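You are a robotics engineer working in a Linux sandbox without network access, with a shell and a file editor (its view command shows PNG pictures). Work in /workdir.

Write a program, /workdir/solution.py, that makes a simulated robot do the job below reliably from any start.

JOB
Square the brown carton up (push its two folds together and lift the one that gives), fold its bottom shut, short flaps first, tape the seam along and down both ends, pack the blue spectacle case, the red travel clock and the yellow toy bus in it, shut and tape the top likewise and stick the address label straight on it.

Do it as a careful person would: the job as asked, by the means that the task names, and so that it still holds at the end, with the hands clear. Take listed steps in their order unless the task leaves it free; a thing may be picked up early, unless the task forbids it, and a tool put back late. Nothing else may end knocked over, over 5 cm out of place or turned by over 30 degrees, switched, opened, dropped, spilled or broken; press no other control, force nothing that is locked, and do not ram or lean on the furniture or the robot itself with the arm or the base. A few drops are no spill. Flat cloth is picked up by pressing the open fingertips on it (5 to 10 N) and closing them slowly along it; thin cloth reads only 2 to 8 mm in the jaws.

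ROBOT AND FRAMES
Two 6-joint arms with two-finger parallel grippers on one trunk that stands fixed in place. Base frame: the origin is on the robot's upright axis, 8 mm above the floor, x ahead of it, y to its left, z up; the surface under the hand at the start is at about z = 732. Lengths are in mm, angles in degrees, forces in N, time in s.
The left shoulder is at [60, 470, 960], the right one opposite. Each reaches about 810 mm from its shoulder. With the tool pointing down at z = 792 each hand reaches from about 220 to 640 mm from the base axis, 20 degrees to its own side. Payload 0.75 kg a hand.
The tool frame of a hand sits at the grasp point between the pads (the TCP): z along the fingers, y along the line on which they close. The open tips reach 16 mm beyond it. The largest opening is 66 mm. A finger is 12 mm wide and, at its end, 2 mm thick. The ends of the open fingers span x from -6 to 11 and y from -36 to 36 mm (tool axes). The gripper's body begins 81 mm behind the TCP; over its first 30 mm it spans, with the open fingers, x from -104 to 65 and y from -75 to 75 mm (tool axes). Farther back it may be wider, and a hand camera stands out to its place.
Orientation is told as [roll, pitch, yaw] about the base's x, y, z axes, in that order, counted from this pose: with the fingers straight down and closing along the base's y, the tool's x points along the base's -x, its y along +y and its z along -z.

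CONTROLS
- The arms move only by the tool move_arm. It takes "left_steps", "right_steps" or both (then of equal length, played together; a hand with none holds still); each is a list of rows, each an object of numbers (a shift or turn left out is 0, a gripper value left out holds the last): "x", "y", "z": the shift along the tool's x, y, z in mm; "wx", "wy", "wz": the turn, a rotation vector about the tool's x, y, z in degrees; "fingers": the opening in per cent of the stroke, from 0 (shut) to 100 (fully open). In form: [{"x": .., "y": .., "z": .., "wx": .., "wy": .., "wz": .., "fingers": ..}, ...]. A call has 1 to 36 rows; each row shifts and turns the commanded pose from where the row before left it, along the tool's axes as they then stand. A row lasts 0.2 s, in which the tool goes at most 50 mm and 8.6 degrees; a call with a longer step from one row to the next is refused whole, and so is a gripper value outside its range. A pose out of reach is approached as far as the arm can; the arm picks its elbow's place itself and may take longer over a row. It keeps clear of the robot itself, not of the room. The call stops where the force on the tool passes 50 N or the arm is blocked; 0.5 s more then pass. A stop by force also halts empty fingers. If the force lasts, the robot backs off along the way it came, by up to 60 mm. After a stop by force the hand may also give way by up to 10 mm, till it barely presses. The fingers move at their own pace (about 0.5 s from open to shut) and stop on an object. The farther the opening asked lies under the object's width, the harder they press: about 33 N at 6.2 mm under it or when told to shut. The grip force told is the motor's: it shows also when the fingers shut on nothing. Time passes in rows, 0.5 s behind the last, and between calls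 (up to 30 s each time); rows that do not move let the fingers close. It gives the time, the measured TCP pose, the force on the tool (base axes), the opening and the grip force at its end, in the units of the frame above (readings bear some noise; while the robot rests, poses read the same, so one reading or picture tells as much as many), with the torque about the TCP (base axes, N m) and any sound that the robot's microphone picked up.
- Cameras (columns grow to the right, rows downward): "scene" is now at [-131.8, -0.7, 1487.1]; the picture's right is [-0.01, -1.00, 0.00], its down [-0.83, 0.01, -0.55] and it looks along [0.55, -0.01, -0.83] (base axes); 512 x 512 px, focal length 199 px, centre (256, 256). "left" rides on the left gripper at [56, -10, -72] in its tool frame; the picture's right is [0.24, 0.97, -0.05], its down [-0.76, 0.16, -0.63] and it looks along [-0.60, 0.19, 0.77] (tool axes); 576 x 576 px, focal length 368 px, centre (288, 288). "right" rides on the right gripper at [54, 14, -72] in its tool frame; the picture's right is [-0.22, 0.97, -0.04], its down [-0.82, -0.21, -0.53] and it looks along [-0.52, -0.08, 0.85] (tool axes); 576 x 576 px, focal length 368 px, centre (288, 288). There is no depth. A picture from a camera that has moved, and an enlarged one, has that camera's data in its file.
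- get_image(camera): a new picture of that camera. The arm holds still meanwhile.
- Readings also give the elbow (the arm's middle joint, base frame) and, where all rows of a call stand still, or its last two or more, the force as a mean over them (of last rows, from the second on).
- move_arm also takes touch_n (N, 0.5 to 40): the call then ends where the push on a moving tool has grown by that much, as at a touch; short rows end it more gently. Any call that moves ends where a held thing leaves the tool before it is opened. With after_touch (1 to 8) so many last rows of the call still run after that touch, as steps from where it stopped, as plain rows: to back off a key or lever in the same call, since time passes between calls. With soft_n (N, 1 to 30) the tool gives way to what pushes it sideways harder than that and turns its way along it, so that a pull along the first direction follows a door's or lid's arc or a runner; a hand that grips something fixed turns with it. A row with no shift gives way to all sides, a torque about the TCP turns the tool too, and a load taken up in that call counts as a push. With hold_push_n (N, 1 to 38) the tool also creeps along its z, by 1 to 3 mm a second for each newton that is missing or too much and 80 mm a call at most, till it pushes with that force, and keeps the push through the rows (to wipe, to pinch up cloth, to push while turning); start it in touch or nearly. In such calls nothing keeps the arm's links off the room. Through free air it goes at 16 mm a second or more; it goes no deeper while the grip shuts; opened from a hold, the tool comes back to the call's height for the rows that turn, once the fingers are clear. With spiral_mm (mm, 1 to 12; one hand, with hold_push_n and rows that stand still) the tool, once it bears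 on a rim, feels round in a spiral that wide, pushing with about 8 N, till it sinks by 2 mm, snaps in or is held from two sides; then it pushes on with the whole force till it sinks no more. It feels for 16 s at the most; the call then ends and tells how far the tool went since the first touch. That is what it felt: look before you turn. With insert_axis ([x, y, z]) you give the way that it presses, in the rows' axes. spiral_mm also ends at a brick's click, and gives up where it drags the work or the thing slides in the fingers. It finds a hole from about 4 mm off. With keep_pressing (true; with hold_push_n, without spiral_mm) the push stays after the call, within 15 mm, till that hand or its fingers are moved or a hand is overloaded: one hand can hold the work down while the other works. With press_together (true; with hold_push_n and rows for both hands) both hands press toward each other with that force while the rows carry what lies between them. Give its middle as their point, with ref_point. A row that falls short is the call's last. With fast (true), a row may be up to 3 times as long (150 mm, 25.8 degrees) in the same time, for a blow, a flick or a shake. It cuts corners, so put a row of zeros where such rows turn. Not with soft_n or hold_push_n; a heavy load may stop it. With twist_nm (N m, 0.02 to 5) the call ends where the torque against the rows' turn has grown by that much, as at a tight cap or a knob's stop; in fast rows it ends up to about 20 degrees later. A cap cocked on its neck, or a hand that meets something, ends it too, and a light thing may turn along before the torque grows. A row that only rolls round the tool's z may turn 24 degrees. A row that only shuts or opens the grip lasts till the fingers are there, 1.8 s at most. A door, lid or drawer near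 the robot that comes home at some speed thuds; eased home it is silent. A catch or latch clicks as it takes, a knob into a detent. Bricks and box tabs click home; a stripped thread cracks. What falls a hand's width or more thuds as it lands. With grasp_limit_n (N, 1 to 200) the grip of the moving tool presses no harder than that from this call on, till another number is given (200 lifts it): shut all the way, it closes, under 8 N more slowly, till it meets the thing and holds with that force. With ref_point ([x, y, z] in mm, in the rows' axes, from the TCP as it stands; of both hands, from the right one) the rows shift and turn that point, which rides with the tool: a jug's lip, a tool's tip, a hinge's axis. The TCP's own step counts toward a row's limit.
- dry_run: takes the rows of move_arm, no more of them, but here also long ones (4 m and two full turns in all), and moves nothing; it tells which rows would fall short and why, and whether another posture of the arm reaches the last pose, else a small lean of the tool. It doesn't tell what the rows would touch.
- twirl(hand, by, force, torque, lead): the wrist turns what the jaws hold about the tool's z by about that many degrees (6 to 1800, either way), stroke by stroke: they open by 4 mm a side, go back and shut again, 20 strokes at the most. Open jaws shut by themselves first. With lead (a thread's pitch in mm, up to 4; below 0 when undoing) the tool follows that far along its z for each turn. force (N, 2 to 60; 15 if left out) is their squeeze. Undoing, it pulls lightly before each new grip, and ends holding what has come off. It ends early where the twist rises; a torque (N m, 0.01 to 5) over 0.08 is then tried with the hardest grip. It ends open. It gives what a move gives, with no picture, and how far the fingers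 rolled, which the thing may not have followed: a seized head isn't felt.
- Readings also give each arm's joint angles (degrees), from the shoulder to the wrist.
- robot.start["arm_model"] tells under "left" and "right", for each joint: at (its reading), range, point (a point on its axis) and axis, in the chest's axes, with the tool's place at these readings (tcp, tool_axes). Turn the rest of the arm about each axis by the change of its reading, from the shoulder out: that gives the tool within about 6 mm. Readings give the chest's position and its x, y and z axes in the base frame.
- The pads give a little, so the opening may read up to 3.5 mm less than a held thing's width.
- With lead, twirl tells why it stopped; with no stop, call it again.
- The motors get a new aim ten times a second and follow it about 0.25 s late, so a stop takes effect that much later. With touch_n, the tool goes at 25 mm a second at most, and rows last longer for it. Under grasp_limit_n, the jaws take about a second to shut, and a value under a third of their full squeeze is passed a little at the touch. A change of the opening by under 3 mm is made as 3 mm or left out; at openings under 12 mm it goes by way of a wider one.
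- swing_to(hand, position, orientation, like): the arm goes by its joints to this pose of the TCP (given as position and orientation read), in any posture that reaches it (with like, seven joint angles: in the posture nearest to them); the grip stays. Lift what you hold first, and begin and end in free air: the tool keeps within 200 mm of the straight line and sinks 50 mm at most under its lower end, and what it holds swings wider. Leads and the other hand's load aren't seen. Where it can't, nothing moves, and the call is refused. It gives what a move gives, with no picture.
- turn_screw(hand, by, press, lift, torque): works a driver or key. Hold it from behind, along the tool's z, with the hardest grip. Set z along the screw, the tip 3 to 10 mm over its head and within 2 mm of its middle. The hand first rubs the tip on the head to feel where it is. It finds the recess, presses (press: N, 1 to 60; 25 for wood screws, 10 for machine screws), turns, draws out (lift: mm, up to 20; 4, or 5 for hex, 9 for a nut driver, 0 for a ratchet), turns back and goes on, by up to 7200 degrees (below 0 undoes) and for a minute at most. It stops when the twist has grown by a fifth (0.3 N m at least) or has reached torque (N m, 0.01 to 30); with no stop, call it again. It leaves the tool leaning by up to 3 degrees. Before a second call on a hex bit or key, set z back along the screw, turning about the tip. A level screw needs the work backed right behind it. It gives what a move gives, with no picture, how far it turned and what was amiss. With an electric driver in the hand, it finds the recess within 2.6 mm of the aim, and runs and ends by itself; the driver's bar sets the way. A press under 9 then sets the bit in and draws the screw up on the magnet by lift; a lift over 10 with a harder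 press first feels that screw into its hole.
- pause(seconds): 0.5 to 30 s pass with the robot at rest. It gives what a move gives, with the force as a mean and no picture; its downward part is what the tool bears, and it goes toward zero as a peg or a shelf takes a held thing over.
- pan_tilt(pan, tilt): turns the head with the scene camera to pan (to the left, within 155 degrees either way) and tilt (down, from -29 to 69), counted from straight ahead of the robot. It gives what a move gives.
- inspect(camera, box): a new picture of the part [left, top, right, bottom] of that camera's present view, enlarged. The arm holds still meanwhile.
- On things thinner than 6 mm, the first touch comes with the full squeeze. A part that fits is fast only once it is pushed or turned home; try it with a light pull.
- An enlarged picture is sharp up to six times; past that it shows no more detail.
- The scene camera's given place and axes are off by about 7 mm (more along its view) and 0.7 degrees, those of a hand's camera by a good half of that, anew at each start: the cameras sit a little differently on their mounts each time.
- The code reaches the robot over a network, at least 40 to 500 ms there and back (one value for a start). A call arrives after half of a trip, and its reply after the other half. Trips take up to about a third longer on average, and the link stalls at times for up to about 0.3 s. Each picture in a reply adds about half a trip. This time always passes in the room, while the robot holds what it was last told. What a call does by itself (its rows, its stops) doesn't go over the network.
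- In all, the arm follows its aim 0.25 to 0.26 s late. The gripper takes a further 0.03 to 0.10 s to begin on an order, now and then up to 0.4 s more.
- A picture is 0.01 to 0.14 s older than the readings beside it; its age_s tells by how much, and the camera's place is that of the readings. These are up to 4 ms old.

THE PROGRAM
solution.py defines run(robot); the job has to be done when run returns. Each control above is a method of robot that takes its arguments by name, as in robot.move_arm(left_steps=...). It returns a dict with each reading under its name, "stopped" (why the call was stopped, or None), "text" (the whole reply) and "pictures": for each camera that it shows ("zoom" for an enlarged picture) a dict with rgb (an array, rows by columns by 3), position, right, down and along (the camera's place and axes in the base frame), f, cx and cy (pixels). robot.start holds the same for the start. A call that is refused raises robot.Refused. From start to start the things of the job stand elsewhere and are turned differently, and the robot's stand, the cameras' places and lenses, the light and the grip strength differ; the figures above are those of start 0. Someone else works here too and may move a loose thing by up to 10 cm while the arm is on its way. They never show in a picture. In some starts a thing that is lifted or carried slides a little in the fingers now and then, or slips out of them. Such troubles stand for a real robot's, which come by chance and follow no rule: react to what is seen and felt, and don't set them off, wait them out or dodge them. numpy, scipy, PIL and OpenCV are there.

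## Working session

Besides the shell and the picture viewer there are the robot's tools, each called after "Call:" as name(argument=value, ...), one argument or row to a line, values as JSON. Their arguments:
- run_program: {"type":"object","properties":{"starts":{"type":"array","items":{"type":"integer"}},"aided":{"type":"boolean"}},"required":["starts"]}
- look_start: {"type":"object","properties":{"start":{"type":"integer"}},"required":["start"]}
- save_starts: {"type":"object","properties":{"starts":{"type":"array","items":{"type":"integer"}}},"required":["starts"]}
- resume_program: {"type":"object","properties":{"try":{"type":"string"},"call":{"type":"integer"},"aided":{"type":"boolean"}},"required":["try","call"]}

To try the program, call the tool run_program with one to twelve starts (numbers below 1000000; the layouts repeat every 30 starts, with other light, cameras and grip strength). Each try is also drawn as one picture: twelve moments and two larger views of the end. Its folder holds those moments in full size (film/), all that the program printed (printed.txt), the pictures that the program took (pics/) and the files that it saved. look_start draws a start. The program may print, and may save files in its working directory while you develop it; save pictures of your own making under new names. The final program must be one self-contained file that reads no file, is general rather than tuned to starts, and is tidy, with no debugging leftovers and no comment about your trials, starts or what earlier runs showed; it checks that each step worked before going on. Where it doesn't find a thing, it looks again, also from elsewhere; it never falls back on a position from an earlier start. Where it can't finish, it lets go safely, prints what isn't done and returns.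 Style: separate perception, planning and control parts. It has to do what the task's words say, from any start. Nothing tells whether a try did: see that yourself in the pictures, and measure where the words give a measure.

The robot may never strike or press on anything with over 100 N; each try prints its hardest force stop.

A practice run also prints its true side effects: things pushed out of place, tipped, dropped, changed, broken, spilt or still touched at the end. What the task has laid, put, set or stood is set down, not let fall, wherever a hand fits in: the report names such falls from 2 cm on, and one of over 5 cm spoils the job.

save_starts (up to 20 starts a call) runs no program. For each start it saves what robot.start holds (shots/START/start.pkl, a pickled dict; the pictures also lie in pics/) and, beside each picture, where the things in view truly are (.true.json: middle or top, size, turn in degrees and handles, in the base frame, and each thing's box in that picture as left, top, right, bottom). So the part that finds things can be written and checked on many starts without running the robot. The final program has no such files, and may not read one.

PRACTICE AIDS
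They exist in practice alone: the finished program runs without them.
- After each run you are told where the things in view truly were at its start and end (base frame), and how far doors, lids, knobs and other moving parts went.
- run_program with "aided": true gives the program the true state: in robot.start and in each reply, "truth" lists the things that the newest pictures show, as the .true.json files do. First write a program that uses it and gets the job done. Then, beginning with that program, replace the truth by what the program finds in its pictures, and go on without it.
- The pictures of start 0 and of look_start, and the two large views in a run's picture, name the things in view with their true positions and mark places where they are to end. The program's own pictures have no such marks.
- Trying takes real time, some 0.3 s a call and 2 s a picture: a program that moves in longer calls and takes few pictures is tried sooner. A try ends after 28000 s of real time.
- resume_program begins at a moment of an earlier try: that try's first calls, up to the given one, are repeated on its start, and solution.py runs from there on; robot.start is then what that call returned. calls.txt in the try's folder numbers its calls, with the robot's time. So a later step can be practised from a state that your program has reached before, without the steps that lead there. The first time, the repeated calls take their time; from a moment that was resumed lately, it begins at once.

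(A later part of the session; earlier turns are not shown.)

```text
truly, at the start (base frame, mm): blue spectacle case middle [334.0, 212.0, 767.0], turned 177.0 degrees; brown carton inside top [311.0, -204.0, 821.0], turned -102.0 degrees; red travel clock middle [407.0, 109.0, 762.0], turned 96.0 degrees; yellow toy bus middle [313.0, -32.0, 770.0], turned -117.0 degrees; address label middle [508.0, -74.0, 823.0], turned -108.0 degrees; label feeder middle [533.0, -81.0, 785.0], turned -108.0 degrees; brown carton left wall middle [362.0, -179.0, 756.0], turned to 2.0 degrees (shut 90.0, open 0.0); brown carton left top flap middle [443.0, -197.0, 756.0], turned to 0.0 degrees (shut 90.0, open 0.0); brown carton left bottom flap middle [282.0, -162.0, 756.0], turned to 0.0 degrees (shut 90.0, open 0.0); brown carton front top flap middle [439.0, -232.0, 750.0], turned to 0.0 degrees (shut 90.0, open 0.0); brown carton front bottom flap middle [270.0, -195.0, 750.0], turned to 0.0 degrees (shut 90.0, open 0.0); brown carton back wall middle [325.0, -350.0, 759.0], turned to 178.0 degrees (shut 90.0, open 0.0); brown carton back top flap middle [409.0, -369.0, 759.0], turned to 0.0 degrees (shut 90.0, open 0.0); brown carton back bottom flap middle [241.0, -332.0, 759.0], turned to 0.0 degrees (shut 90.0, open 0.0); parcel leaflet middle [585.0, -498.0, 881.0], turned -103.0 degrees
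truly, at the end (base frame, mm): brown carton middle [286.0, -221.0, 869.0], turned -41.0 degrees; blue spectacle case middle [334.0, 212.0, 767.0], turned 177.0 degrees; brown carton inside top [333.0, -167.0, 914.0], turned -41.0 degrees; red travel clock middle [407.0, 109.0, 762.0], turned 96.0 degrees; yellow toy bus middle [456.0, 228.0, 770.0], turned -93.0 degrees; address label middle [514.0, -63.0, 823.0], turned -111.0 degrees; red tape gun middle [266.0, -592.0, 777.0], turned 13.0 degrees; brown carton front bottom flap middle [310.0, -194.0, 920.0], turned to 90.2 degrees (shut 90.0, open 0.0); brown carton right bottom flap middle [388.0, -214.0, 916.0], turned to 90.0 degrees (shut 90.0, open 0.0); brown carton right wall middle [415.0, -238.0, 869.0], turned to 88.8 degrees (shut 90.0, open 0.0); brown carton back bottom flap middle [359.0, -141.0, 920.0], turned to 90.3 degrees (shut 90.0, open 0.0)
truly, parts that move: brown carton left wall turns from 90 (shut) to 0 (open) degrees: 2 at the start, 2 to 135 on the way, 88.8 at the end; brown carton left top flap turns from 90 (shut) to 0 (open) degrees: 0 at the start, 0 to 2.6 on the way, 1.2 at the end; brown carton left bottom flap turns from 90 (shut) to 0 (open) degrees: 0 at the start, 0 to 159.9 on the way, 90 at the end; brown carton front top flap turns from 90 (shut) to 0 (open) degrees: 0 at the start, -0.1 to 3.5 on the way, 0.8 at the end; brown carton front bottom flap turns from 90 (shut) to 0 (open) degrees: 0 at the start, 0 to 90.3 on the way, 90.2 at the end; brown carton back wall turns from 90 (shut) to 0 (open) degrees: 178 at the start, 45 to 178 on the way, 91.2 at the end; brown carton back top flap turns from 90 (shut) to 0 (open) degrees: 0 at the start, -1.7 to 2.3 on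 the way, 1.5 at the end; brown carton back bottom flap turns from 90 (shut) to 0 (open) degrees: 0 at the start, -16.7 to 90.4 on the way, 90.3 at the end
Once more, since the tape gun had to be laid ready.
Once more, since the tape gun was not at its place.
Once more, since the right hand has missed or lost what it was to hold.
Once more, since the tape gun was not at its place.
Once more, since the tape gun had to be laid ready.
Once more, since the right hand has missed or lost what it was to hold.
Once more, since the tape gun had to be turned over.
Once more, since the tape gun had to be turned over.
Once more, since the tape gun had to be turned over.
Once more, since the tape gun was not at its place.
Once more, since the tape gun had to be laid ready.
Once more, since the right hand has missed or lost what it was to hold.
Once more, since the tape gun was not at its place.

start 322: the program ran to its end; ended at 1028 s after 393 calls; force stops 0; side effects: none; picture: runs/148_start322/film.png
truly, at the start (base frame, mm): blue spectacle case middle [206.0, 353.0, 757.0], turned 89.0 degrees; brown carton inside top [398.0, -31.0, 813.0], turned -98.0 degrees; red travel clock middle [299.0, 363.0, 752.0], turned 169.0 degrees; yellow toy bus middle [257.0, 120.0, 760.0], turned 8.0 degrees; address label middle [486.0, 161.0, 815.0], turned -65.0 degrees; red tape gun middle [445.0, -460.0, 768.0], turned 57.0 degrees; label feeder middle [510.0, 172.0, 777.0], turned -65.0 degrees; brown carton right top flap middle [500.0, -222.0, 744.0], turned to -0.0 degrees (shut 90.0, open 0.0); brown carton left bottom flap middle [366.0, 9.0, 747.0], turned to 0.0 degrees (shut 90.0, open 0.0); brown carton right wall middle [418.0, -210.0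, 744.0], turned to 2.0 degrees (shut 90.0, open 0.0); brown carton back top flap middle [508.0, -187.0, 750.0], turned to 0.0 degrees (shut 90.0, open 0.0); brown carton left wall middle [447.0, -2.0, 747.0], turned to 2.0 degrees (shut 90.0, open 0.0); brown carton back wall middle [423.0, -175.0, 750.0], turned to 178.0 degrees (shut 90.0, open 0.0); brown carton front bottom flap middle [357.0, -25.0, 741.0], turned to 0.0 degrees (shut 90.0, open 0.0); brown carton left top flap middle [529.0, -14.0, 747.0], turned to 0.0 degrees (shut 90.0, open 0.0); brown carton back bottom flap middle [337.0, -163.0, 750.0], turned to 0.0 degrees (shut 90.0, open 0.0)
truly, at the end (base frame, mm): brown carton middle [299.0, -126.0, 861.0], turned -36.0 degrees; blue spectacle case middle [206.0, 353.0, 757.0], turned 89.0 degrees; brown carton inside top [341.0, -68.0, 905.0], turned -36.0 degrees; red travel clock middle [299.0, 363.0, 752.0], turned 169.0 degrees; yellow toy bus middle [237.0, 60.0, 760.0], turned -8.0 degrees; address label middle [486.0, 161.0, 815.0], turned -65.0 degrees; red tape gun middle [443.0, -461.0, 768.0], turned 58.0 degrees
truly, parts that move: brown carton right top flap turns from 90 (shut) to 0 (open) degrees: -0 at the start, -0 to 1.1 on the way, 1.1 at the end; brown carton left bottom flap turns from 90 (shut) to 0 (open) degrees: 0 at the start, 0 to 160.4 on the way, 90 at the end; brown carton right wall turns from 90 (shut) to 0 (open) degrees: 2 at the start, 2 to 135 on the way, 88.1 at the end; brown carton back top flap turns from 90 (shut) to 0 (open) degrees: 0 at the start, -1.1 to 2.8 on the way, 1.2 at the end; brown carton left wall turns from 90 (shut) to 0 (open) degrees: 2 at the start, 2 to 135 on the way, 88.1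 at the end; brown carton back wall turns from 90 (shut) to 0 (open) degrees: 178 at the start, 45 to 178 on the way, 91.9 at the end; brown carton front bottom flap turns from 90 (shut) to 0 (open) degrees: 0 at the start, 0 to 90.3 on the way, 90.2 at the end; brown carton left top flap turns from 90 (shut) to 0 (open) degrees: 0 at the start, 0 to 0 on the way, 0 at the end
Once more, since the right hand has missed or lost what it was to hold.
Once more, since the tape gun had to be laid ready.
Once more, since the tape gun had to be laid ready.
Once more, since the right hand has missed or lost what it was to hold.
Once more, since the tape gun was not at its place.
Once more, since the right hand has missed or lost what it was to hold.
Once more, since the tape gun had to be turned over.
Once more, since the right hand has missed or lost what it was to hold.

start 323: the program ran to its end; ended at 1115 s after 449 calls; force stops 0; side effects: none; picture: runs/148_start323/film.png
truly, at the start (base frame, mm): brown carton middle [462.0, -142.0, 746.0], turned -124.0 degrees; blue spectacle case middle [397.0, 141.0, 762.0], turned 157.0 degrees; brown carton inside top [426.0, -117.0, 818.0], turned -124.0 degrees; red travel clock middle [514.0, 229.0, 757.0], turned -85.0 degrees; yellow toy bus middle [326.0, -53.0, 764.0], turned 30.0 degrees; address label middle [549.0, 64.0, 819.0], turned -79.0 degrees; brown carton back bottom flap middle [312.0, -208.0, 755.0], turned to 0.0 degrees (shut 90.0, open 0.0); brown carton front bottom flap middle [391.0, -93.0, 746.0], turned to 0.0 degrees (shut 90.0, open 0.0); brown carton left bottom flap middle [414.0, -66.0, 752.0], turned to 0.0 degrees (shut 90.0, open 0.0); brown carton back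 wall middle [383.0, -257.0, 755.0], turned to 178.0 degrees (shut 90.0, open 0.0); brown carton left wall middle [482.0, -113.0, 752.0], turned to 2.0 degrees (shut 90.0, open 0.0); brown carton back top flap middle [454.0, -306.0, 755.0], turned to 0.0 degrees (shut 90.0, open 0.0); brown carton front top flap middle [534.0, -191.0, 746.0], turned to 0.0 degrees (shut 90.0, open 0.0); brown carton left top flap middle [550.0, -160.0, 752.0], turned to 0.0 degrees (shut 90.0, open 0.0); label feeder middle [575.0, 69.0, 782.0], turned -79.0 degrees
truly, at the end (base frame, mm): brown carton middle [315.0, -158.0, 866.0], turned -40.0 degrees; blue spectacle case middle [397.0, 141.0, 762.0], turned 157.0 degrees; brown carton inside top [361.0, -103.0, 910.0], turned -40.0 degrees; red travel clock middle [514.0, 229.0, 757.0], turned -85.0 degrees; yellow toy bus middle [352.0, 326.0, 764.0], turned 9.0 degrees; address label middle [549.0, 64.0, 819.0], turned -79.0 degrees; red tape gun middle [380.0, -588.0, 773.0], turned -36.0 degrees
truly, parts that move: brown carton back bottom flap turns from 90 (shut) to 0 (open) degrees: 0 at the start, -15.3 to 90.5 on the way, 90.4 at the end; brown carton front bottom flap turns from 90 (shut) to 0 (open) degrees: 0 at the start, 0 to 90.4 on the way, 90.3 at the end; brown carton left bottom flap turns from 90 (shut) to 0 (open) degrees: 0 at the start, -0.9 to 161.7 on the way, 90.2 at the end; brown carton back wall turns from 90 (shut) to 0 (open) degrees: 178 at the start, 45 to 178 on the way, 91.6 at the end; brown carton left wall turns from 90 (shut) to 0 (open) degrees: 2 at the start, 2 to 135 on the way, 88.4 at the end; brown carton back top flap turns from 90 (shut) to 0 (open) degrees: 0 at the start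, -1.4 to 1.9 on the way, 1.8 at the end; brown carton front top flap turns from 90 (shut) to 0 (open) degrees: 0 at the start, -0.3 to 3 on the way, 0.4 at the end; brown carton left top flap turns from 90 (shut) to 0 (open) degrees: 0 at the start, 0 to 0 on the way, 0 at the end
Once more, since a short flap did not go in.
Once more, since the right hand has missed or lost what it was to hold.
Once more, since the tape gun had to be turned over.
Once more, since the tape gun had to be turned over.
Once more, since the tape gun was not at its place.
Once more, since the right hand has missed or lost what it was to hold.
Once more, since the tape gun was not at its place.
Once more, since the right hand has missed or lost what it was to hold.
Once more, since the tape gun was not at its place.
```

```bash
cd /workdir; cat > dev/k.sh <<'EOF'
for d in runs/$1; do echo -n "${d#runs/}: "; sed -n '/== tape_bottom/,$p' $d/log.txt | grep -E "KIND|DROPPED|PRINT|^#[0-9]+ (tip_gun|topple_gun|slide_gun|advance)|^== " | sed -E 's/PRINT Once more, since the tape gun had to be turned over./T/; s/PRINT Once more, since the right hand has missed.*/LOST/;s/PRINT Once more, since /!/; s/the tape gun //; s/ +KIND ([0-9]).*/k\1/; s/^#[0-9]+ ([a-z_]+) .*/\1/; s/== ([a-z0-9_]+) done.*/|/; s/DROPPED /D/; s/, /,/g' | uniq | tr '\n' ' '; echo; done
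EOF
bash dev/k.sh '148_*'
```

```text
148_start312: 
148_start313: | k0 D[494,-565,823] LOST k0 !was not at its place. k0 | k0 D[510,-518,839] LOST k0 !was not at its place. k0 | k0 D[525,-449,868] LOST k0 | 
148_start314: | k0 D[574,-456,901] LOST k0 !was not at its place. k0 | k0 D[598,-314,1039] LOST k1 advance T k1 T k2 T k2 tip_gun T k0 | k0 D[623,-245,998] LOST k0 advance !was not at its place. k0 advance !was not at its place. k0 advance !was not at its place. k0 advance !was not at its place. k0 advance !was not at its place. k0 advance !was not at its place. k0 advance !was not at its place. k0 advance !was not at its place. k0 !was not at its place. k0 | 
148_start315: 
148_start316: | k0 D[610,-320,967] LOST k2 T k2 tip_gun T k0 !was not at its place. k0 | k0 D[599,-274,1033] LOST k0 !was not at its place. k0 | k0 D[581,-239,1036] LOST k0 advance !had to be laid ready. k0 advance !had to be laid ready. k0 advance !had to be laid ready. k0 advance !had to be laid ready. k0 advance !had to be laid ready. k0 advance !had to be laid ready. k0 advance !had to be laid ready. k0 advance !had to be laid ready. k0 advance !had to be laid ready. k0 advance !had to be laid ready. k0 advance PRINT FAILED drop3 #688 Trouble('had to be laid ready') 
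148_start317: | k0 D[493,-357,911] LOST k2 T k2 tip_gun T k0 | k0 D[504,-348,903] LOST k2 T k2 tip_gun T k0 LOST k2 advance T k4 LOST k4 LOST k2 advance T k4 T k4 tip_gun T k0 | k0 D[541,-295,876] LOST k0 advance !was not at its place. k0 !was not at its place. k0 | 
148_start318: | k0 D[326,-530,873] LOST k0 !was not at its place. k0 | k0 D[414,-477,800] !had to be laid ready. k0 !was not at its place. k0 | k0 D[414,-477,811] !had to be laid ready. k0 !was not at its place. k0 | 
148_start319: | k0 D[551,-322,957] LOST k4 T k4 tip_gun T k0 !was not at its place. k0 | k0 D[552,-310,977] LOST k1 T k4 tip_gun T k0 !was not at its place. k0 | k0 D[556,-300,995] LOST k0 advance !had to be laid ready. k0 | 
148_start320: | k0 | k0 D[629,-259,1033] LOST k2 topple_gun T k2 topple_gun T k1 T k4 T k4 tip_gun T k0 !was not at its place. k0 | k0 D[605,-383,932] LOST k2 topple_gun T k0 LOST k0 !was not at its place. k0 | 
148_start321: | k0 D[437,-437,950] LOST k0 !was not at its place. k0 | k0 !had to be laid ready. k0 D[467,-437,958] LOST k1 T k2 T k2 tip_gun T k0 !was not at its place. k0 | k0 !had to be laid ready. k0 D[353,-468,1003] LOST k0 !was not at its place. k0 | 
148_start322: | k0 D[452,-358,996] LOST k0 advance !had to be laid ready. k0 !had to be laid ready. k0 | k0 D[496,-375,855] LOST k0 !was not at its place. k0 | k0 D[563,-240,974] LOST k1 T k4 k3 LOST k0 | 
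148_start323: | k0 D[529,-334,954] LOST k2 T k2 tip_gun T k0 !was not at its place. k0 | k0 D[595,-606,1038] LOST k0 !was not at its place. k0 | k0 D[599,-465,936] LOST k0 !was not at its place. k0 | 
```

```bash
cd /workdir && ls runs/148_start312/*.png | head -5 | tr '\n' ' '; bash dev/s.sh 148_start315 get_ready | cut -c1-150 | head -70; python3 dev/mont.py 3 480 $(ls runs/148_start312/p0*.png | sed -n '3p') $(ls runs/148_start315/p*_look_at_carton.png | sed -n '1p;$p')
```

```text
runs/148_start312/film.png runs/148_start312/p006_survey.png runs/148_start312/p007_genexpr.png runs/148_start312/p008_genexpr.png runs/148_start312/p009_survey.png ## 148_start315
== get_ready done #66 t=135
#67 t=135 view [275,-420,748] -111 0
  carton q=0.31 len=1700 [269,-417,746] yaw -111 corner 2 [0,0,0,0]
room 0.86 [76,147,21] case
#68 t=135 view look<look_for   
fits [np.float64(1.1)]
found spectacle case ([316,-74,763],60,np.float64(1.1))
#70 t=163 view is_gone<straddle   
there 0.39 285
#71 sinks_to L [312,-76,768] sf[3,1,0] F[1,0,1] w66
#72 sinks_to L [312,-76,755] sf[3,1,2] F[0,1,1] w66
#73 grasp L [312,-77,755] sf[3,2,2] F[2,0,5] w51
#74 pick_up L [313,-78,810] sf[2,3,-4] F[1,0,-2] w51
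#76 set_down L [379,175,765] sf[0,0,0] F[0,0,1] w51
#77 set_down L [379,175,761] sf[0,1,0] F[0,0,0] w51
#78 set_down L [378,175,755] sf[0,1,1] F[1,0,0] w51
#79 release L [379,175,755] sf[0,1,1] F[1,0,1] w51
#80 release L [379,175,754] sf[0,0,1] F[0,0,0] w66
#81 withdraw L [381,176,816] sf[-2,0,-1] F[0,0,-1] w66
#83 t=188 view look<look_for   
fits [np.float64(1.13)]
found spectacle case ([380,175,763],-16,np.float64(1.13))
#84 t=188 view [275,-420,748] -111 0
  carton q=0.31 len=1699 [269,-417,746] yaw -111 corner 2 [0,0,0,0]
room 0.86 [76,147,21]
#86 t=204 view [275,-420,748] -111 0
  carton q=0.29 len=1565 [269,-418,746] yaw -110.5 corner 2 [0,0,0,0]
#87 feel_table R [407,-432,746] sf[-1,0,1] F[0,0,0] w0
#88 feel_table R [407,-432,746] sf[0,0,0] F[0,0,3] w0
#89 feel_table R [407,-432,746] sf[0,0,-2] F[0,-1,8] w0
felt [0.7]
#90 skim R [403,-430,748] sf[-2,0,-1] F[2,0,-1] w0
#91 skim R [397,-428,749] sf[-2,0,-3] F[2,0,-2] w0
#92 skim R [393,-423,749] sf[-4,2,-5] F[2,-1,2] w0
#93 skim R [388,-417,749] sf[-5,2,-5] F[3,0,3] w0
#94 skim R [383,-410,749] sf[-6,2,-5] F[3,-2,4] w0
#95 skim R [376,-403,749] sf[-6,2,-5] F[3,-2,4] w0
#96 skim R [370,-398,749] sf[-7,3,-5] F[4,-2,4] w0
#97 skim R [362,-390,749] sf[-5,1,-5] F[3,-2,2] w0
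#98 skim R [355,-383,749] sf[-5,0,-5] F[2,-1,2] w0
#99 skim R [350,-377,749] sf[-7,1,-5] F[3,0,4] w0
#100 skim R [349,-377,749] sf[-7,1,-5] F[3,-1,4] w0
#101 skim R [349,-377,749] sf[-1,0,-5] F[-3,-2,14] w0
#102 skim R [350,-377,749] sf[5,0,-5] F[-7,-2,16] w0
#103 slide_flat_carton R [354,-378,780] sf[1,0,1] F[-1,0,-2] w0
#104 t=230 view [233,-394,748] -101 0
  carton q=0.33 len=1237 [226,-391,746] yaw -100.9 corner 2 [0,0,0,0]
room 0.86 [107,125,11]
#106 t=243 view [233,-394,748] -101 0
  carton q=0.31 len=1333 [227,-391,746] yaw -100.9 corner 2 [0,0,0,0]
#107 feel_table R [232,-659,746] sf[1,0,1] F[0,0,3] w0
#108 feel_table R [232,-659,746] sf[1,0,-1] F[-1,-1,6] w0
#109 feel_table R [232,-659,746] sf[1,0,-2] F[0,0,13] w0
felt [0.8]
#110 skim R [236,-654,749] sf[-2,1,-1] F[0,-1,0] w0
#111 skim R [237,-648,746] sf[-1,1,-1] F[1,-1,-1] w0
#112 skim R [242,-642,746] sf[-1,2,-1] F[0,-1,-1] w0
#113 skim R [248,-637,747] sf[-1,2,-1] F[0,-1,-1] w0
#114 skim R [253,-630,747] sf[-1,2,-1] F[2,-1,-1] w0
#115 skim R [259,-624,747] sf[-2,1,-1] F[1,-2,-1] w0
#116 skim R [264,-618,747] sf[-2,2,-1] F[1,-2,0] w0
#117 skim R [269,-611,747] sf[-1,1,-1] F[1,-1,-1] w0
#118 skim R [275,-604,747] sf[-1,1,-1] F[1,-1,-2] w0
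#119 skim R [280,-597,747] sf[-1,0,-2] F[0,-1,0] w0
#120 skim R [280,-597,747] sf[-1,0,-2] F[-1,0,1] w0
#121 skim R [278,-598,746] sf[1,-4,-1] F[-1,3,2] w0
#122 skim R [278,-601,746] sf[1,-7,-1] F[0,4,3] w0
#123 slide_flat_carton R [277,-607,780] sf[2,-1,0] F[1,1,-2] w0
#124 t=268 view [202,-361,748] -84 0
```

View /workdir/tmp/m.png

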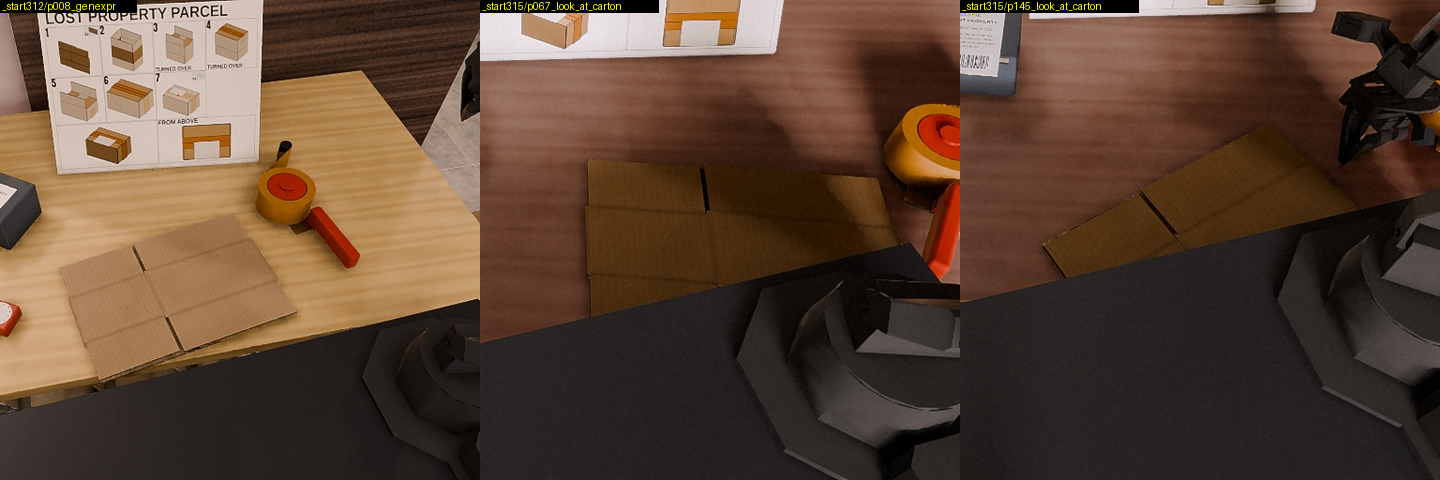

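```bash
cd /workdir && sed -n '/^class Edges/,/^class Colours/p' src/d_match.py | sed -n '1,75p'; sed -n '/^def match_carton/,$p' src/f_carton.py; cat > dev/s312.py <<'EOF'
from cp import *
lib.log=lambda *a:None
job=load_job('148_start312',5); sc=job.scene
pics=iter([load_pic(f) for f in sorted(glob.glob('/workdir/runs/148_start312/p00[678]_*.png'))])
sc.view=lambda *a: next(pics)
q=Edges.quality
def q2(s,l):
    r=q(s,l); print(r); return r
Edges.quality=q2
print(sc.survey(), f0(sc.carton.panels()[0].corners().mean(0)), sc.carton.base.yaw, sc.table)
EOF
cd dev; OMP_NUM_THREADS=1 python3 s312.py
```

```text
class Edges:
    """How well a picture shows an edge, for each pixel and each of eight directions, at three blurs."""

    BLURS = (5.0, 2.2, 0.8)     # mm
    CHANCE = 0.2                # what plain surfaces score

    def __init__(self, picture, near):
        self.picture, self.scale = picture, picture.scale(near)
        level = np.log(cv2.GaussianBlur(picture.rgb.astype(np.float32), (0, 0), 0.9) + 30)
        grey = level.mean(2, keepdims=True)
        level = grey + 1.6 * (level - grey)
        gx, gy = (cv2.Scharr(level, -1, *order) / 32 for order in ((1, 0), (0, 1)))
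        xx, xy, yy = (gx * gx).mean(2), (gx * gy).mean(2), (gy * gy).mean(2)
        change = [np.sqrt(np.maximum(cos(a) ** 2 * xx + sin(2 * a) * xy + sin(a) ** 2 * yy, 0))
                  for a in np.arange(8) * 22.5]
        across = [np.maximum(change[(k + 4) % 8] - change[k], 0).astype(np.float32) for k in range(8)]
        self.strength = [value / (value + 0.03) for value in across]
        self.unseen = np.zeros(grey.shape[:2], bool)
        self.unseen[[0, -1]] = self.unseen[:, [0, -1]] = True
        self._maps, self._grainy = {}, False
        self.ignore(picture.hidden)

    def ignore(self, mask):
        self.unseen |= mask
        self._maps.clear()

    def ignore_grain(self):
        """Count edges only as far as they stand out from those around them that run the same way."""
        self._grainy = True
        self._maps.clear()

    def _chance(self, value):
        if not self._grainy:
            return self.CHANCE
        total, seen = (cv2.GaussianBlur(np.float32(each * ~self.unseen), (0, 0), 25 * self.scale)
                       for each in (value, 1))
        return np.maximum(total / np.maximum(seen, 0.05), self.CHANCE)

    def _map(self, level):
        if level not in self._maps:
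            blur = max(self.BLURS[level] * self.scale, 0.5)
            disc = cv2.getStructuringElement(cv2.MORPH_ELLIPSE, (2 * int(0.8 * blur) + 1,) * 2)
            maps = []
            for value in self.strength:
                value = cv2.GaussianBlur(np.where(self.unseen, np.float32(0), value), (0, 0), min(blur, 1.0))
                value = cv2.GaussianBlur(cv2.dilate(value, disc), (0, 0), 0.7 * blur) if level < 2 else value
                maps.append(np.where(self.unseen, np.float32(0), value - self._chance(value)))
            self._maps[level] = np.vstack(maps)
        return self._maps[level]

    def read(self, lines, level, shifts=None):
        """Each piece's score (for each shift in space, if any are given) and its length as seen, in mm."""
        pixels = self.picture.project(lines.points)
        along = self.picture.project(lines.points + lines.along) - pixels
        direction = np.round(np.arctan2(along[:, 1], along[:, 0]) * 8 / np.pi) % 8
        if shifts is not None:
            pixels = self.picture.project(lines.points + shifts[:, None])
        rows, columns = self.unseen.shape
        pixels = np.clip(pixels, 0, (columns - 1, rows - 1))
        pixels[..., 1] += rows * direction
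        return sample(self._map(level), pixels), np.linalg.norm(along, axis=1) / self.scale

    def total(self, lines, level, shifts=None):
        values, lengths = self.read(lines, level, shifts)
        return values @ lengths

    def mean(self, lines, level, shifts=None):
        values, lengths = self.read(lines, level, shifts)
        return values @ lengths / max(lengths.sum(), 1.0)

    def quality(self, lines):
        """The mean score of the pieces that are in view, and their length."""
        pixels = self.picture.project(lines.points)
        values, lengths = self.read(lines.where(sample(self.unseen, pixels) < 0.5), 1)
        return float(values @ lengths / max(lengths.sum(), 1.0)), float(lengths.sum())
def match_carton(edges, guess, reach, turn, shear, bend):
    """The carton that best matches a picture, within so much of a guess."""
    def judge(values, level):
        lines = guess.changed(values).lines(edges.picture)
        return edges.total(lines.counted_once(edges.picture) if bend or guess.lying else lines, level)

    shifts, found = area(np.zeros(3), reach, reach, 7), []
    shears = [change for change in steps(shear, 5) if not change or FLAT - 5 < guess.corner + change < 105]
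    for yaw, corner in grid(steps(turn, 4), shears):
        lines = guess.changed(vec(0, 0, yaw, corner, 0, 0, 0, 0)).lines(edges.picture, 28)
        scores = edges.total(lines.counted_once(edges.picture) if guess.lying else lines, 0, shifts)
        found += [(scores[k], *shifts[k, :2], yaw, corner) for k in np.argsort(-scores)[:3]]
    fits = []
    for start in distinct(found, reach / 10, 3 if bend else 6):
        values = vec(*start, 0, 0, 0, 0)
        for move, angle in zip(np.eye(8)[4:], guess.flaps):
            bends = [change for change in steps(bend, 4) if not change or -50 < angle + change < 104]
            values = max(values + np.outer(bends, move), key=lambda trial: judge(trial, 0))
        fits.append(climb(judge, values, (4, 4, 2, 3 * (shear > 0), *[4 * (bend > 0)] * 4)))
    return guess.changed(max(fits, key=lambda fit: fit[1])[0])


(0.15316959478778575, 4042.1775822679274)
carton [387, -113, 740] -83.4 738.0
```

```bash
cd /workdir && sed -n '1,78p' src/p_job.py; grep -n "^def \|^class " src/i_plan_steps.py | tr '\n' ' '
```

```text
class Squaring(GunHandling):
    """Opening the flat carton into a square tube."""

    undercut = 2.5      # how far under the right fold's crease the fingertips' edges take it

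    def find_lying_carton(self):
        """Find the carton, however far it is open."""
        carton = self.find_carton(self.scene.carton, shear=90)
        return self.find_carton(carton._replace(corner=FLAT), shear=0) if FLAT < carton.corner < 7 else carton

    def feel_table(self, poses):
        """Lower fingertips till they bear on the table; gives by how much it is higher than in some poses."""
        heights = dict.fromkeys(poses, 2.0)
        for _ in range(7):
            self.rig.move(step=5, **{side: Goal(pose.shifted(heights[side] * UP), None, -4 * UP)
                                     for side, pose in poses.items()})
            free = [side for side in poses if self.arms[side].force[2] < 7 and self.arms[side].shortfall[2] > -1]
            if not free:
                break
            heights.update({side: heights[side] - 1.5 for side in free})
        rises = {side: self.arms[side].pose.p[2] - pose.p[2] for side, pose in poses.items()}
        if max(rises.values()) > 5:
            raise Mishap('a finger came down on the carton')
        return rises

    def skim(self, ways, table, across):
        """Lead fingertips along just above the table, where they would wedge, making up for their sideways lag."""
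        rises, leads = dict.fromkeys(ways, 1.5), dict.fromkeys(ways, 0.0)
        for index in range(len(ways['right']) - 1):
            count = int(max(way[index].pose.gap(way[index + 1].pose)[0] for way in ways.values()) / 10) + 1
            for share in np.arange(1, count + 1) / count:
                goals = {side: way[index].toward(way[index + 1], share) for side, way in ways.items()}
                shifts = {side: (table[side] + rises[side]) * UP + leads[side] * across for side in ways}
                self.rig.move(step=5, **{side: goal._replace(pose=goal.pose.shifted(shifts[side]))
                                         for side, goal in goals.items()})
                for side, goal in goals.items():
                    arm = self.arms[side]
                    lag = goal.pose.at(TIP) + (table[side] + 1) * UP - arm.tip
                    rises[side] = max(rises[side] + min(lag[2], 0) + (arm.force[2] > 6), -2)
                    leads[side] = np.clip(leads[side] + 0.7 * lag @ across, -12, 12) * goal.push.any()

    def slide_flat_carton(self, place):
        carton, (moved, ways) = self.scene.carton, plan_sliding(self.scene, place).needed
        self.travel_both({side: way[0] for side, way in ways.items()})
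        self.check_unmoved(self.find_carton(carton, shear=0).base, carton.base)
        table = self.feel_table({side: way[1].pose for side, way in ways.items()})
        log('felt', f1(list(table.values())))
        self.skim({side: way[1:-2] + way[-3:-1] for side, way in ways.items()}, table, moved.base.R[:, 1])
        self.rig.move(step=10, **{side: way[-1] for side, way in ways.items()})
        self.scene.carton = moved

    def make_room(self):
        """Bring the flat carton to where both hands can open it, with what is in the way put aside."""
        for _ in range(14):
            carton = self.find_lying_carton()
            plan = plan_flat_place(self.scene)
            if plan.slack < 0.4 and not self.gun_is_out:
                better = plan_flat_place(self.scene.imagined(without=GUN))
                if better.slack > 1.5 * plan.slack:
                    self.lay_gun_aside(better.option[0].base.at((LENGTH + WIDTH) * EX))
                    continue
            place, in_the_way = plan.needed
            log('room', round(plan.slack, 2), f0([*(amid(place).p - amid(carton).p)[:2], place.base.yaw - carton.base.yaw]), *[k.name.split()[1] for k in in_the_way])
            if in_the_way:
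                self.put_aside(in_the_way[0])
            elif place is not carton:
                self.slide_flat_carton(place)
            else:
                return carton
        return self.find_lying_carton()

    def press_folds(self, grips, carton, corners, force, down=0.0, step=10):
        """Lead the folds through some shapes of the carton while pushing them together.

        Till the carton is half open, the left fingertips also bear on the table."""
        goals = {side: [] for side in grips}
        for corner in corners:
            shape = carton._replace(corner=max(corner, carton.corner))
18:def choose_place(scene, options, slacks): 39:def from_above(pose): 43:def plan_touch(scene, side, near): 52:def plan_peek(scene, side, spot): 59:class FoldGrip(namedtuple('FoldGrip', 'side lean roll rise', defaults=[0.0])): 82:def plan_opening(carton, boxes): 96:def sites(table): 103:def plan_lift_by_flap(carton, site, boxes): 117:def hanging(carton): 123:def plan_bending_place(scene, carton, right, boxes): 143:def amid(carton): 148:def can_slide(carton, end, blocks): 157:def plan_flat_place(scene): 175:def plan_shove(scene, side, frames, force): 195:def plan_slide(scene, end, force, options): 212:def nudged(start, spot): 220:def plan_sliding(scene, place): 242:def plan_drag(side, start, end, boxes): 251:def item_grasp(thing, lean, cant=0.0): 258:def room_for_item(scene, thing): 262:def is_under_label(scene, thing): 266:def plan_item_grasp(scene, thing): 276:def resting_slacks(scene, thing, gap): 284:def plan_aside(scene, thing, then=None): 302:def plan_shift(scene, thing, slacks): 317:def plan_pull(scene, thing, side='left', graspable=None): 
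```

```bash
cd /workdir && sed -n '143,241p' src/i_plan_steps.py; grep -E "^room|carton q|feel_table|slide_flat" runs/148_start315/log.txt | tail -9; for r in $(ls -d runs/1[2-4]*_start* | awk -F_start '($2%30==15)'); do echo $r; grep -E "^room" $r/log.txt 2>/dev/null | tr '\n' ';'; echo; done
```

```text
def amid(carton):
    """The frame under the middle of the flat carton."""
    return carton.base @ upright((LENGTH + WIDTH) / 2, 0, 0, 0)


def can_slide(carton, end, blocks):
    """Whether the flat carton's middle can go straight to a frame, at most brushing things on the way."""
    start = amid(carton)
    points = start.local(carton.outline())
    needed = np.minimum(blocks.gaps(start.at(points)) - 3, 7)
    return all((blocks.gaps(start.toward(end, share).at(points)) >= needed - brushing).all()
               for share, brushing in ((1, 0), (0.5, 10), (0.75, 10), (0.25, 10)))


def plan_flat_place(scene):
    """Where the flat carton can be opened, as near as may be to where it lies."""
    carton, start = scene.carton, amid(scene.carton)

    def slacks(moved, boxes):
        yield Kinematics('left').margin(Kinematics('left').inverse(FOLD_GRIPS['left'][-1].pose(moved))) / 12
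        yield scene.edge_distance(moved.base.at([(0, 0, 0), (LENGTH + WIDTH, 0, 0)])).min() / 40 - 1.5
        yield can_slide(carton, amid(moved), Blocks(boxes))
        opening = plan_opening(moved, boxes)
        yield opening.slack - 0.1
        yield plan_bending_place(scene, moved, opening.option['right'], boxes).slack

    options = [carton._replace(base=upright(x, y, scene.table, yaw))
               for x, y, yaw in grid(range(300, 460, 20), range(-180, 130, 20), range(-110, -45, 5))]
    options.sort(key=lambda moved: np.dot(start.gap(amid(moved)), (1, 3)))
    return choose_place(scene, [carton] + options, slacks)


def plan_shove(scene, side, frames, force):
    """Goals for shut fingers that come down on the table behind a low edge, push it through some frames and rise.

    The frames lie on the edge, with x pointing into it."""
    def way(axes):
        corners = SHUT_TIP @ axes.T
        foremost = vec(*corners[(corners @ ahead).argmax(), :2], corners[:, 2].min())
        coming, going = ([Goal(Pose(frame.at((-12, 0, height)) - foremost, axes), 0) for height in (35, 0)]
                         for frame in (frames[0], frames[-1]))
        pushing = [Goal(Pose(frame.p - foremost, axes), 0, force * frame.R[:, 0]) for frame in frames]
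        return coming + pushing + going[::-1]

    ahead = frames[len(frames) // 2].R[:, 0]
    if scene.edge_distance(np.array([frame.at(-12 * EX) for frame in frames])).min() < 20:
        return Choice(None, 0.0)
    options = (tool_axes(heading(ahead) + turn, lean, roll)
               for lean, turn, roll in around((20, 8, 32, 43), either_way(80, 40), (90, -90, 0, 180)))
    return Room(side, scene.boxes(), 0).choose(way(axes) for axes in options if np.ptp(SHUT_TIP @ axes[2]) < 3)


def plan_slide(scene, end, force, options):
    """The flat carton with its middle slid to a frame, and goals for the hands that get it there.

    An option tells where on the edge and which way each hand pushes, as (x, y, z, heading) from the carton's middle."""
    @functools.lru_cache(maxsize=None)
    def shove(side, spot):
        frames = [start.toward(end, share) @ upright(*spot) for share in np.linspace(0, 1, 5)]
        return plan_shove(scene, side, frames, force)

    carton, start = scene.carton, amid(scene.carton)
    if not can_slide(carton, end, Blocks(scene.boxes())):
        return Choice(None, 0.0)
    best = best_of(options, least(lambda spots: (1.5 * shove(*each).slack - 0.3 for each in spots.items())))
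    moved = carton._replace(base=end @ start.inverse() @ carton.base)
    return best and Choice((moved, {side: shove(side, spot).option for side, spot in best.option.items()}), best.slack)


def nudged(start, spot):
    """Where the flat carton's middle gets to when a finger pushes square to its edge for a short way."""
    push = upright(*spot)
    lever = np.cross(push.p, push.R[:, 0])[2]
    travel = 60 / (1 + abs(lever) / 150)
    return start @ upright(*(travel * push.R[:, 0]), np.degrees(lever * travel / FRICTION_RADIUS ** 2))


def plan_sliding(scene, place):
    """How to bring the flat carton toward a place: clamped by its ends or, if that is cramped, nudged along."""
    def gain(frame):
        return np.dot(np.subtract(start.gap(goal), frame.gap(goal)), (1, 3))

    start, goal, half, offsets = amid(scene.carton), amid(place), (LENGTH + WIDTH) / 2, either_way(90, 30)
    clamps = [{'left': (-half, y, 0, 0), 'right': (half, y + skew, 0, 180)}
              for y, skew in around(offsets, offsets) if y + skew in offsets]
    spots = [(half, y, 0, 180) for y in offsets]
    spots += [(x, -sign * (DEPTH / 2 + FLAP), 0, 90 * sign) for x in either_way(150, 50) for sign in (1, -1)]
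    stages = [(start.toward(goal, share) @ upright(back, 0, 0, 0), 4.0, clamps)
              for share, back in ((0.6, 0), (1, 30), (0.6, 40), (0.3, 0), (0.3, 30))]
    stages += sorted(((nudged(start, spot), 0.0, [{'right': spot}]) for spot in spots),
                     key=lambda stage: -gain(stage[0]))
    stages = [(goal, 4.0, clamps)] + [stage for stage in stages if gain(stage[0]) > 15]
    best = best_of((plan_slide(scene, *stage) for stage in stages), lambda choice: choice.slack / 0.45)
    return best.option or best


DRAG_PUSH = 10.0


  carton q=0.32 len=1305 [197, -358, 746] yaw -84.2 corner 2.0 [0, 0, 0, 0]
#128 feel_table R [248,-613,746] sf[0,0,1] F[-1,0,3] w0
#129 feel_table R [248,-613,746] sf[0,0,0] F[0,0,7] w0
#130 feel_table R [248,-613,746] sf[0,0,-2] F[-1,0,10] w0
#144 slide_flat_carton R [262,-556,779] sf[1,-1,1] F[0,0,-2] w0
  carton q=0.32 len=1102 [171, -316, 746] yaw -74.7 corner 2.0 [0, 0, 0, 0]
room 0.71 [156, 35, 0]
    self.slide_flat_carton(place)
  File "solution.py", line 3058, in slide_flat_carton
runs/122_start15

runs/123_start15

runs/124_start15

runs/125_start15
room 0.87 [80, 147, 21] case;room 0.87 [80, 147, 21];room 0.62 [109, 1, 35];room 0.62 [109, 1, 35];room 0.62 [109, 1, 35];room 0.62 [109, 1, 36];room 0.62 [116, -4, 36];
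runs/129_start15
room 0.43 [109, 1, 35];room 1.53 [0, 0, 0];
runs/131_start75
room 0.89 [80, 148, 21] case;room 0.89 [80, 148, 21];room 0.91 [57, 7, 22];
runs/132_start105
room 0.84 [80, 147, 21] case;room 0.84 [80, 147, 21];room 0.84 [40, -4, 14];room 0.84 [18, -3, 6];room 2.01 [0, 0, 0];
runs/134_start135
room 0.87 [72, 148, 21] case;room 0.87 [72, 148, 21];room 0.87 [70, 91, 17];room 0.87 [53, 32, 15];room 0.87 [-3, 3, 2];room 1.14 [0, 0, 0];
runs/148_start315
room 0.86 [76, 147, 21] case;room 0.86 [76, 147, 21];room 0.86 [107, 125, 11];room 0.59 [127, 75, 4];room 0.71 [156, 35, 0];
```

```bash
cd /workdir && cat > dev/s315.py <<'EOF'
from cp import *
lib.log=lambda *a:None
for run,n in (('148_start315',83),('148_start315',103),('148_start315',123),('148_start315',144)):
    job=load_job(run,n); sc=job.scene
    fit=pickle.load(open(f'/workdir/runs/{run}/p{n+1:03d}.fit','rb'))[1]; sc.carton=Carton(Pose(*fit[0]),*fit[1:])
    place=plan_flat_place(sc).option[0]
    start, goal, half, offsets = amid(sc.carton), amid(place), (LENGTH + WIDTH) / 2, either_way(90, 30)
    gain=lambda frame: np.dot(np.subtract(start.gap(goal), frame.gap(goal)), (1, 3))
    print(n,f0(start.p),round(start.yaw),'->',f0(goal.p),round(goal.yaw))
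    for side,x,h in (('left',-half,0),('right',half,180)):
        print('  ',side,[(y,round(plan_shove(sc,side,[start@upright(x,y,0,h)]*2,4.).slack,2)) for y in range(-90,120,30)]+[(105,round(plan_shove(sc,side,[start@upright(x,105,0,h)]*2,4.).slack,2))])
    spots = [(half, y, 0, 180) for y in offsets]+[(x, -sign * (DEPTH / 2 + FLAP), 0, 90 * sign) for x in either_way(150, 50) for sign in (1, -1)]
    for s in sorted(spots,key=lambda s:-gain(nudged(start,s)))[:9]:
        e=nudged(start,s); p=plan_slide(sc,e,0.,[{'right':s}])
        if p: print('     ',f0(s),'gain',round(gain(e)),f0(e.p-start.p)[:2],round(e.yaw-start.yaw),round(p.slack,2))
EOF
cd dev; OMP_NUM_THREADS=1 python3 s315.py; grep -n "ROBOT_PLATE =\|ARM_BASES =\|FRICTION_RADIUS =" -A1 ../src/*.py | cut -c1-170; sed -n '/^class Room/,/def route/p' ../src/h_plan.py
```

```text
83 [244, -482, 745] -111 -> [320, -335, 745] -90
   left [(-90, 0.0), (-60, 0.0), (-30, 0.0), (0, 0.0), (30, 0.0), (60, 0.0), (90, 0.0), (105, 0.0)]
   right [(-90, 0.0), (-60, 0.0), (-30, 0.0), (0, 0.0), (30, 0.0), (60, np.float64(0.3)), (90, np.float64(0.14)), (105, 0.0)]
      [175, 90, 0, 180] gain 81 [13, 35] 15 0.04
      [175, 60, 0, 180] gain 76 [15, 40] 11 0.21
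      [-100, 120, 0, -90] gain 39 [-34, 13] 16 1.0
103 [213, -460, 745] -101 -> [320, -335, 745] -90
   left [(-90, 0.0), (-60, 0.0), (-30, 0.0), (0, 0.0), (30, 0.0), (60, 0.0), (90, 0.0), (105, 0.0)]
   right [(-90, 0.0), (-60, 0.0), (-30, 0.0), (0, 0.0), (30, np.float64(0.36)), (60, np.float64(0.44)), (90, 1.55), (105, np.float64(0.62))]
      [175, 60, 0, 180] gain 67 [8, 42] 11 0.86
      [175, 30, 0, 180] gain 60 [9, 49] 6 0.27
      [175, 90, 0, 180] gain 53 [7, 37] 15 0.77
123 [203, -427, 745] -84 -> [330, -352, 745] -80
   left [(-90, 0.0), (-60, 0.0), (-30, 0.0), (0, 0.0), (30, 0.0), (60, 0.0), (90, 0.0), (105, 0.0)]
   right [(-90, 0.0), (-60, 0.0), (-30, np.float64(0.99)), (0, np.float64(0.84)), (30, np.float64(0.91)), (60, np.float64(1.59)), (90, np.float64(1.12)), (105, np.float64(0.92))]
      [175, 30, 0, 180] gain 18 [-5, 50] 6 1.0
      [175, 0, 0, 180] gain 13 [-6, 60] 0 1.0
      [175, 60, 0, 180] gain 4 [-4, 43] 11 1.0
144 [189, -384, 745] -75 -> [345, -349, 745] -75
   left [(-90, 0.0), (-60, 0.0), (-30, 0.0), (0, 0.0), (30, 0.0), (60, 0.0), (90, 0.57), (105, 0.45)]
   right [(-90, 0.0), (-60, np.float64(0.69)), (-30, np.float64(1.5)), (0, 2.28), (30, 2.26), (60, 2.62), (90, 2.93), (105, 3.01)]
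      [175, 0, 0, 180] gain -14 [-16, 58] 0 0.83
      [175, -30, 0, 180] gain -27 [-13, 48] -6 0.49
../src/b_robot.py:18:ROBOT_PLATE = Box(upright(0, 0, 0, 0), vec(-300, -700, 800), vec(175, 700, 837))
../src/b_robot.py:19:ARM_BASES = [Box(upright(60, 470 * sign, 835, 45), vec(-88, -88, 0), vec(88, 88, 80)) for sign in SIDES.values()]
../src/b_robot.py-20-HAND_BLOCKS = [((-22, -75, -113), (15, 75, -81)),   # in tool axes: rail, motor, bracket, camera
--
../src/i_plan_steps.py:140:FRICTION_RADIUS = 115.0     # of the flat carton on the table
../src/i_plan_steps.py-141-
class Room:
    """What one arm, with its hand and its load, has to keep clear of."""

    def __init__(self, side, boxes, width=WIDEST, load=NO_LOAD):
        self.arm, self.blocks = Kinematics(side), Blocks(boxes)
        self.hand = np.vstack([hand_points(round(width))] + [edge_points(box.corners(), 35) for box in load.boxes])

    def gaps(self, q):
        tool, joints, _ = self.arm.chain(q)
        ends = link_box(joints[2], joints[3], 32).corners()
        forearm = np.linspace(ends[::2], ends[1::2], 8).reshape(-1, 3)
        return self.blocks.gaps(np.vstack([tool.at(self.hand), forearm]))

    def slack(self, way, gap=12.0):
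        """1 or more where a way is well within reach and clear by the gap, 0 or less where it is not at all."""
        angles = [self.arm.inverse(goal.pose) for goal in as_goals(way)]
        slack = min(map(self.arm.margin, angles)) / 12
        if slack <= 0 or np.abs(np.diff(angles, axis=0)).max(initial=0) > 170:
            return 0.0
        return min(slack, min(self.gaps(q).min() for q in angles) / gap)

    def choose(self, options, gap=12.0):
        """The best of some ways."""
        return best_of(options, lambda way: self.slack(way, gap))

    def _raised(self, q, shift):
        raised = self.arm.inverse(self.arm.forward(q).shifted(shift), q)
        raised[2] = max(raised[2], CRANK + 20)
        return raised if self.arm.margin(raised) > 0 and np.abs(raised - q).max() < 60 else vec(*raised[:3], *q[3:])

    def _detours(self, start, goal):
        yield []
        for lift in (50, 100, 170, 250):
            first, last = self._raised(start, lift * UP), self._raised(goal, lift * UP)
            yield from ([last], [first], [first, last])
        chance = np.random.default_rng(0)
        for _ in range(150):
            first, middle, last = (self._raised(q, chance.uniform((-spread, -spread, 0), (spread, spread, 2 * spread)))
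                                   for q, spread in ((start, 60), ((start + goal) / 2, 170), (goal, 60)))
            yield [first, middle, last]

    def _spaced(self, corners):
        path = []
        for a, b in zip(corners, corners[1:]):
            poses = [self.arm.forward(q) for q in np.linspace(a, b, 5)]
            rows = max(np.max(np.divide(p.gap(n), (32, 6.4))) for p, n in zip(poses, poses[1:])) * 4
            path += list(np.linspace(a, b, int(max(rows, np.abs(b - a).max() / 12)) + 2)[1:])
        return path

    def route(self, start, pose):
```

```bash
cd /workdir && cat > dev/slide.py <<'EOF'
from cp import *
import time
lib.log=lambda *a:None
rng=np.random.default_rng(int(sys.argv[1])); res=[]
for k in range(int(sys.argv[2])):
    job=load_job('148_start315',83); sc=job.scene; c=sc.carton
    sc.carton=c._replace(base=upright(*(c.base.p+(*rng.normal(0,(7,12)),0)),c.base.yaw+rng.normal(0,2)))
    noise=np.random.default_rng(k+100*int(sys.argv[1])); s=''
    for i in range(14):
        plan=plan_flat_place(sc)
        if not plan: s+='P!'; break
        place,way=plan.option
        if way: sc.taken|=set(way); continue
        if place is sc.carton: s+='.'; break
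        sl=plan_sliding(sc,place)
        if not sl: s+='S!'; break
        moved,ways=sl.option; s+='n' if len(ways)==1 else 'C'
        a,b=amid(sc.carton),amid(moved)
        e=upright(*(a.p+(b.p-a.p)*noise.uniform(.75,1.1)+(*noise.normal((-6,0),5),0)),a.yaw+(b.yaw-a.yaw)*noise.uniform(.6,1.6)+noise.normal(0,1.5)) if len(ways)==1 else upright(*(b.p+(*noise.normal(0,5,2),0)),b.yaw+noise.normal(0,1.5))
        sc.carton=moved._replace(base=e@b.inverse()@moved.base)
    print(s,end=' ',flush=True)
print()
EOF
cd dev; export OMP_NUM_THREADS=1; time (timeout 100 python3 slide.py 1 8 & timeout 100 python3 slide.py 2 8 > ../tmp/o2; wait; cat ../tmp/o2)
cd ..; cat > tmp/e.py <<'EOF'
import sys; sys.path.insert(0,'/workdir/dev')
from sub import *
between('i_','def plan_sliding','DRAG_PUSH =','''def plan_sliding(scene, place):
    """How to bring the flat carton toward a place: clamped by its ends or, if that is cramped, nudged along.

    At need it is nudged toward the left hand, for only both hands can draw it away from the robot."""
    def cost(frame):
        return np.dot(frame.gap(goal), (1, 3)) + 0.5 * max(goal.p[0] - frame.p[0], 0)

    def worth(stage):
        return plan_slide(scene, *stage).slack / 0.45 * min((cost(start) - cost(stage[0])) / min(cost(start), 60), 1)

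    start, goal, half, offsets = amid(scene.carton), amid(place), (LENGTH + WIDTH) / 2, either_way(90, 30)
    clamps = [{'left': (-half, y, 0, 0), 'right': (half, y + skew, 0, 180)}
              for y, skew in around(offsets, offsets) if y + skew in offsets]
    spots = [(half, y, 0, 180) for y in offsets]
    spots += [(x, -sign * (DEPTH / 2 + FLAP), 0, 90 * sign) for x in either_way(150, 50) for sign in (1, -1)]
    nudges = [(nudged(start, spot), 0.0, [{'right': spot}]) for spot in spots]
    stages = [(start.toward(goal, share) @ upright(aside, 0, 0, 0), 4.0, clamps)
              for share, aside in ((0.6, 0), (1, 30), (0.6, 40), (0.3, 0), (0.3, 30), (0.6, -40), (0.3, -30))]
    stages += sorted(nudges, key=lambda stage: cost(stage[0]))
    stages = [(goal, 4.0, clamps)] + [stage for stage in stages if cost(stage[0]) < cost(start) - 15]
    best = best_of(stages, worth) or best_of(nudges[:3], lambda stage: plan_slide(scene, *stage).slack)
    return best and plan_slide(scene, *best.option)


''')
EOF
python3 tmp/e.py; cd dev; time (timeout 200 python3 slide.py 1 8 & timeout 200 python3 slide.py 2 8 > ../tmp/o2; wait; cat ../tmp/o2)
```

```text
nnCC. nnCCC. nnCC. nnS! nnnCC. nnnCCC. nnnCC. nnC. 
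nnnCC. nnCC. nnC. nnCC. nnnS! nnnC. nnnCC. nnC. 
nnCC. nnCCC. nnCC. nnnnnnnnnS! nnnCC. nnnCCC. nnnCC. nnC. 
nnnCC. nnCC. nnC. nnCC. nnnnCCC. nnnC. nnnCC. nnC. 
real	0m44.757s
user	1m26.084s
sys	0m0.131s

real	0m58.586s
user	1m54.335s
sys	0m0.099s
```

```bash
cd /workdir/dev && sed -e "s/^    noise=.*/&\n    if k!=3: continue/" -e "s/^        sl=plan_sliding.*/        st=amid(sc.carton); print(f0(st.p[:2]),round(st.yaw),'->',f0(amid(place).p[:2]),place.base.yaw,[[float(round(plan_shove(sc,side,[st@upright(x,y,0,h)]*2,4.).slack,1)) for y in (0,30,60,90,105)] for side,x,h in (('left',-175,0),('right',175,180))])\n&/" slide.py > slide2.py && OMP_NUM_THREADS=1 python3 slide2.py 1 4
```

```text
[249, -483] -110 -> [320, -335] -90.0 [[0.0, 0.0, 0.0, 0.0, 0.0], [0.0, 0.0, 0.3, 0.3, 0.0]]
[208, -469] -86 -> [330, -352] -80.0 [[0.0, 0.0, 0.0, 0.0, 0.0], [0.9, 0.8, 1.3, 1.3, 1.5]]
[195, -433] -76 -> [345, -349] -75.0 [[0.0, 0.0, 0.0, 0.0, 0.0], [0.8, 1.5, 1.1, 1.6, 2.6]]
[169, -383] -77 -> [330, -332] -80.0 [[0.0, 0.0, 0.0, 0.0, 0.4], [1.4, 0.8, 2.2, 2.6, 2.8]]
[152, -338] -77 -> [330, -332] -80.0 [[0.0, 0.0, 0.0, 0.0, 0.0], [0.9, 1.0, 1.0, 2.0, 2.2]]
[132, -289] -77 -> [330, -292] -80.0 [[0.0, 0.0, 0.0, 0.0, 0.0], [0.3, 1.5, 1.6, 1.2, 1.7]]
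[106, -251] -70 -> [345, -249] -75.0 [[0.0, 0.0, 0.0, 0.0, 0.0], [0.2, 0.9, 1.6, 1.3, 1.6]]
[86, -208] -63 -> [330, -212] -80.0 [[0.0, 0.0, 0.0, 0.0, 0.0], [0.2, 1.4, 1.9, 1.8, 1.9]]
[60, -171] -54 -> [330, -212] -80.0 [[0.0, 0.0, 0.0, 0.0, 0.0], [0.2, 1.3, 2.0, 1.8, 2.0]]
[22, -190] -72 -> [330, -212] -80.0 [[0.0, 0.0, 0.0, 0.0, 0.0], [0.0, 0.0, 0.0, 0.1, 0.7]]
nnnnnnnnnS! 
```

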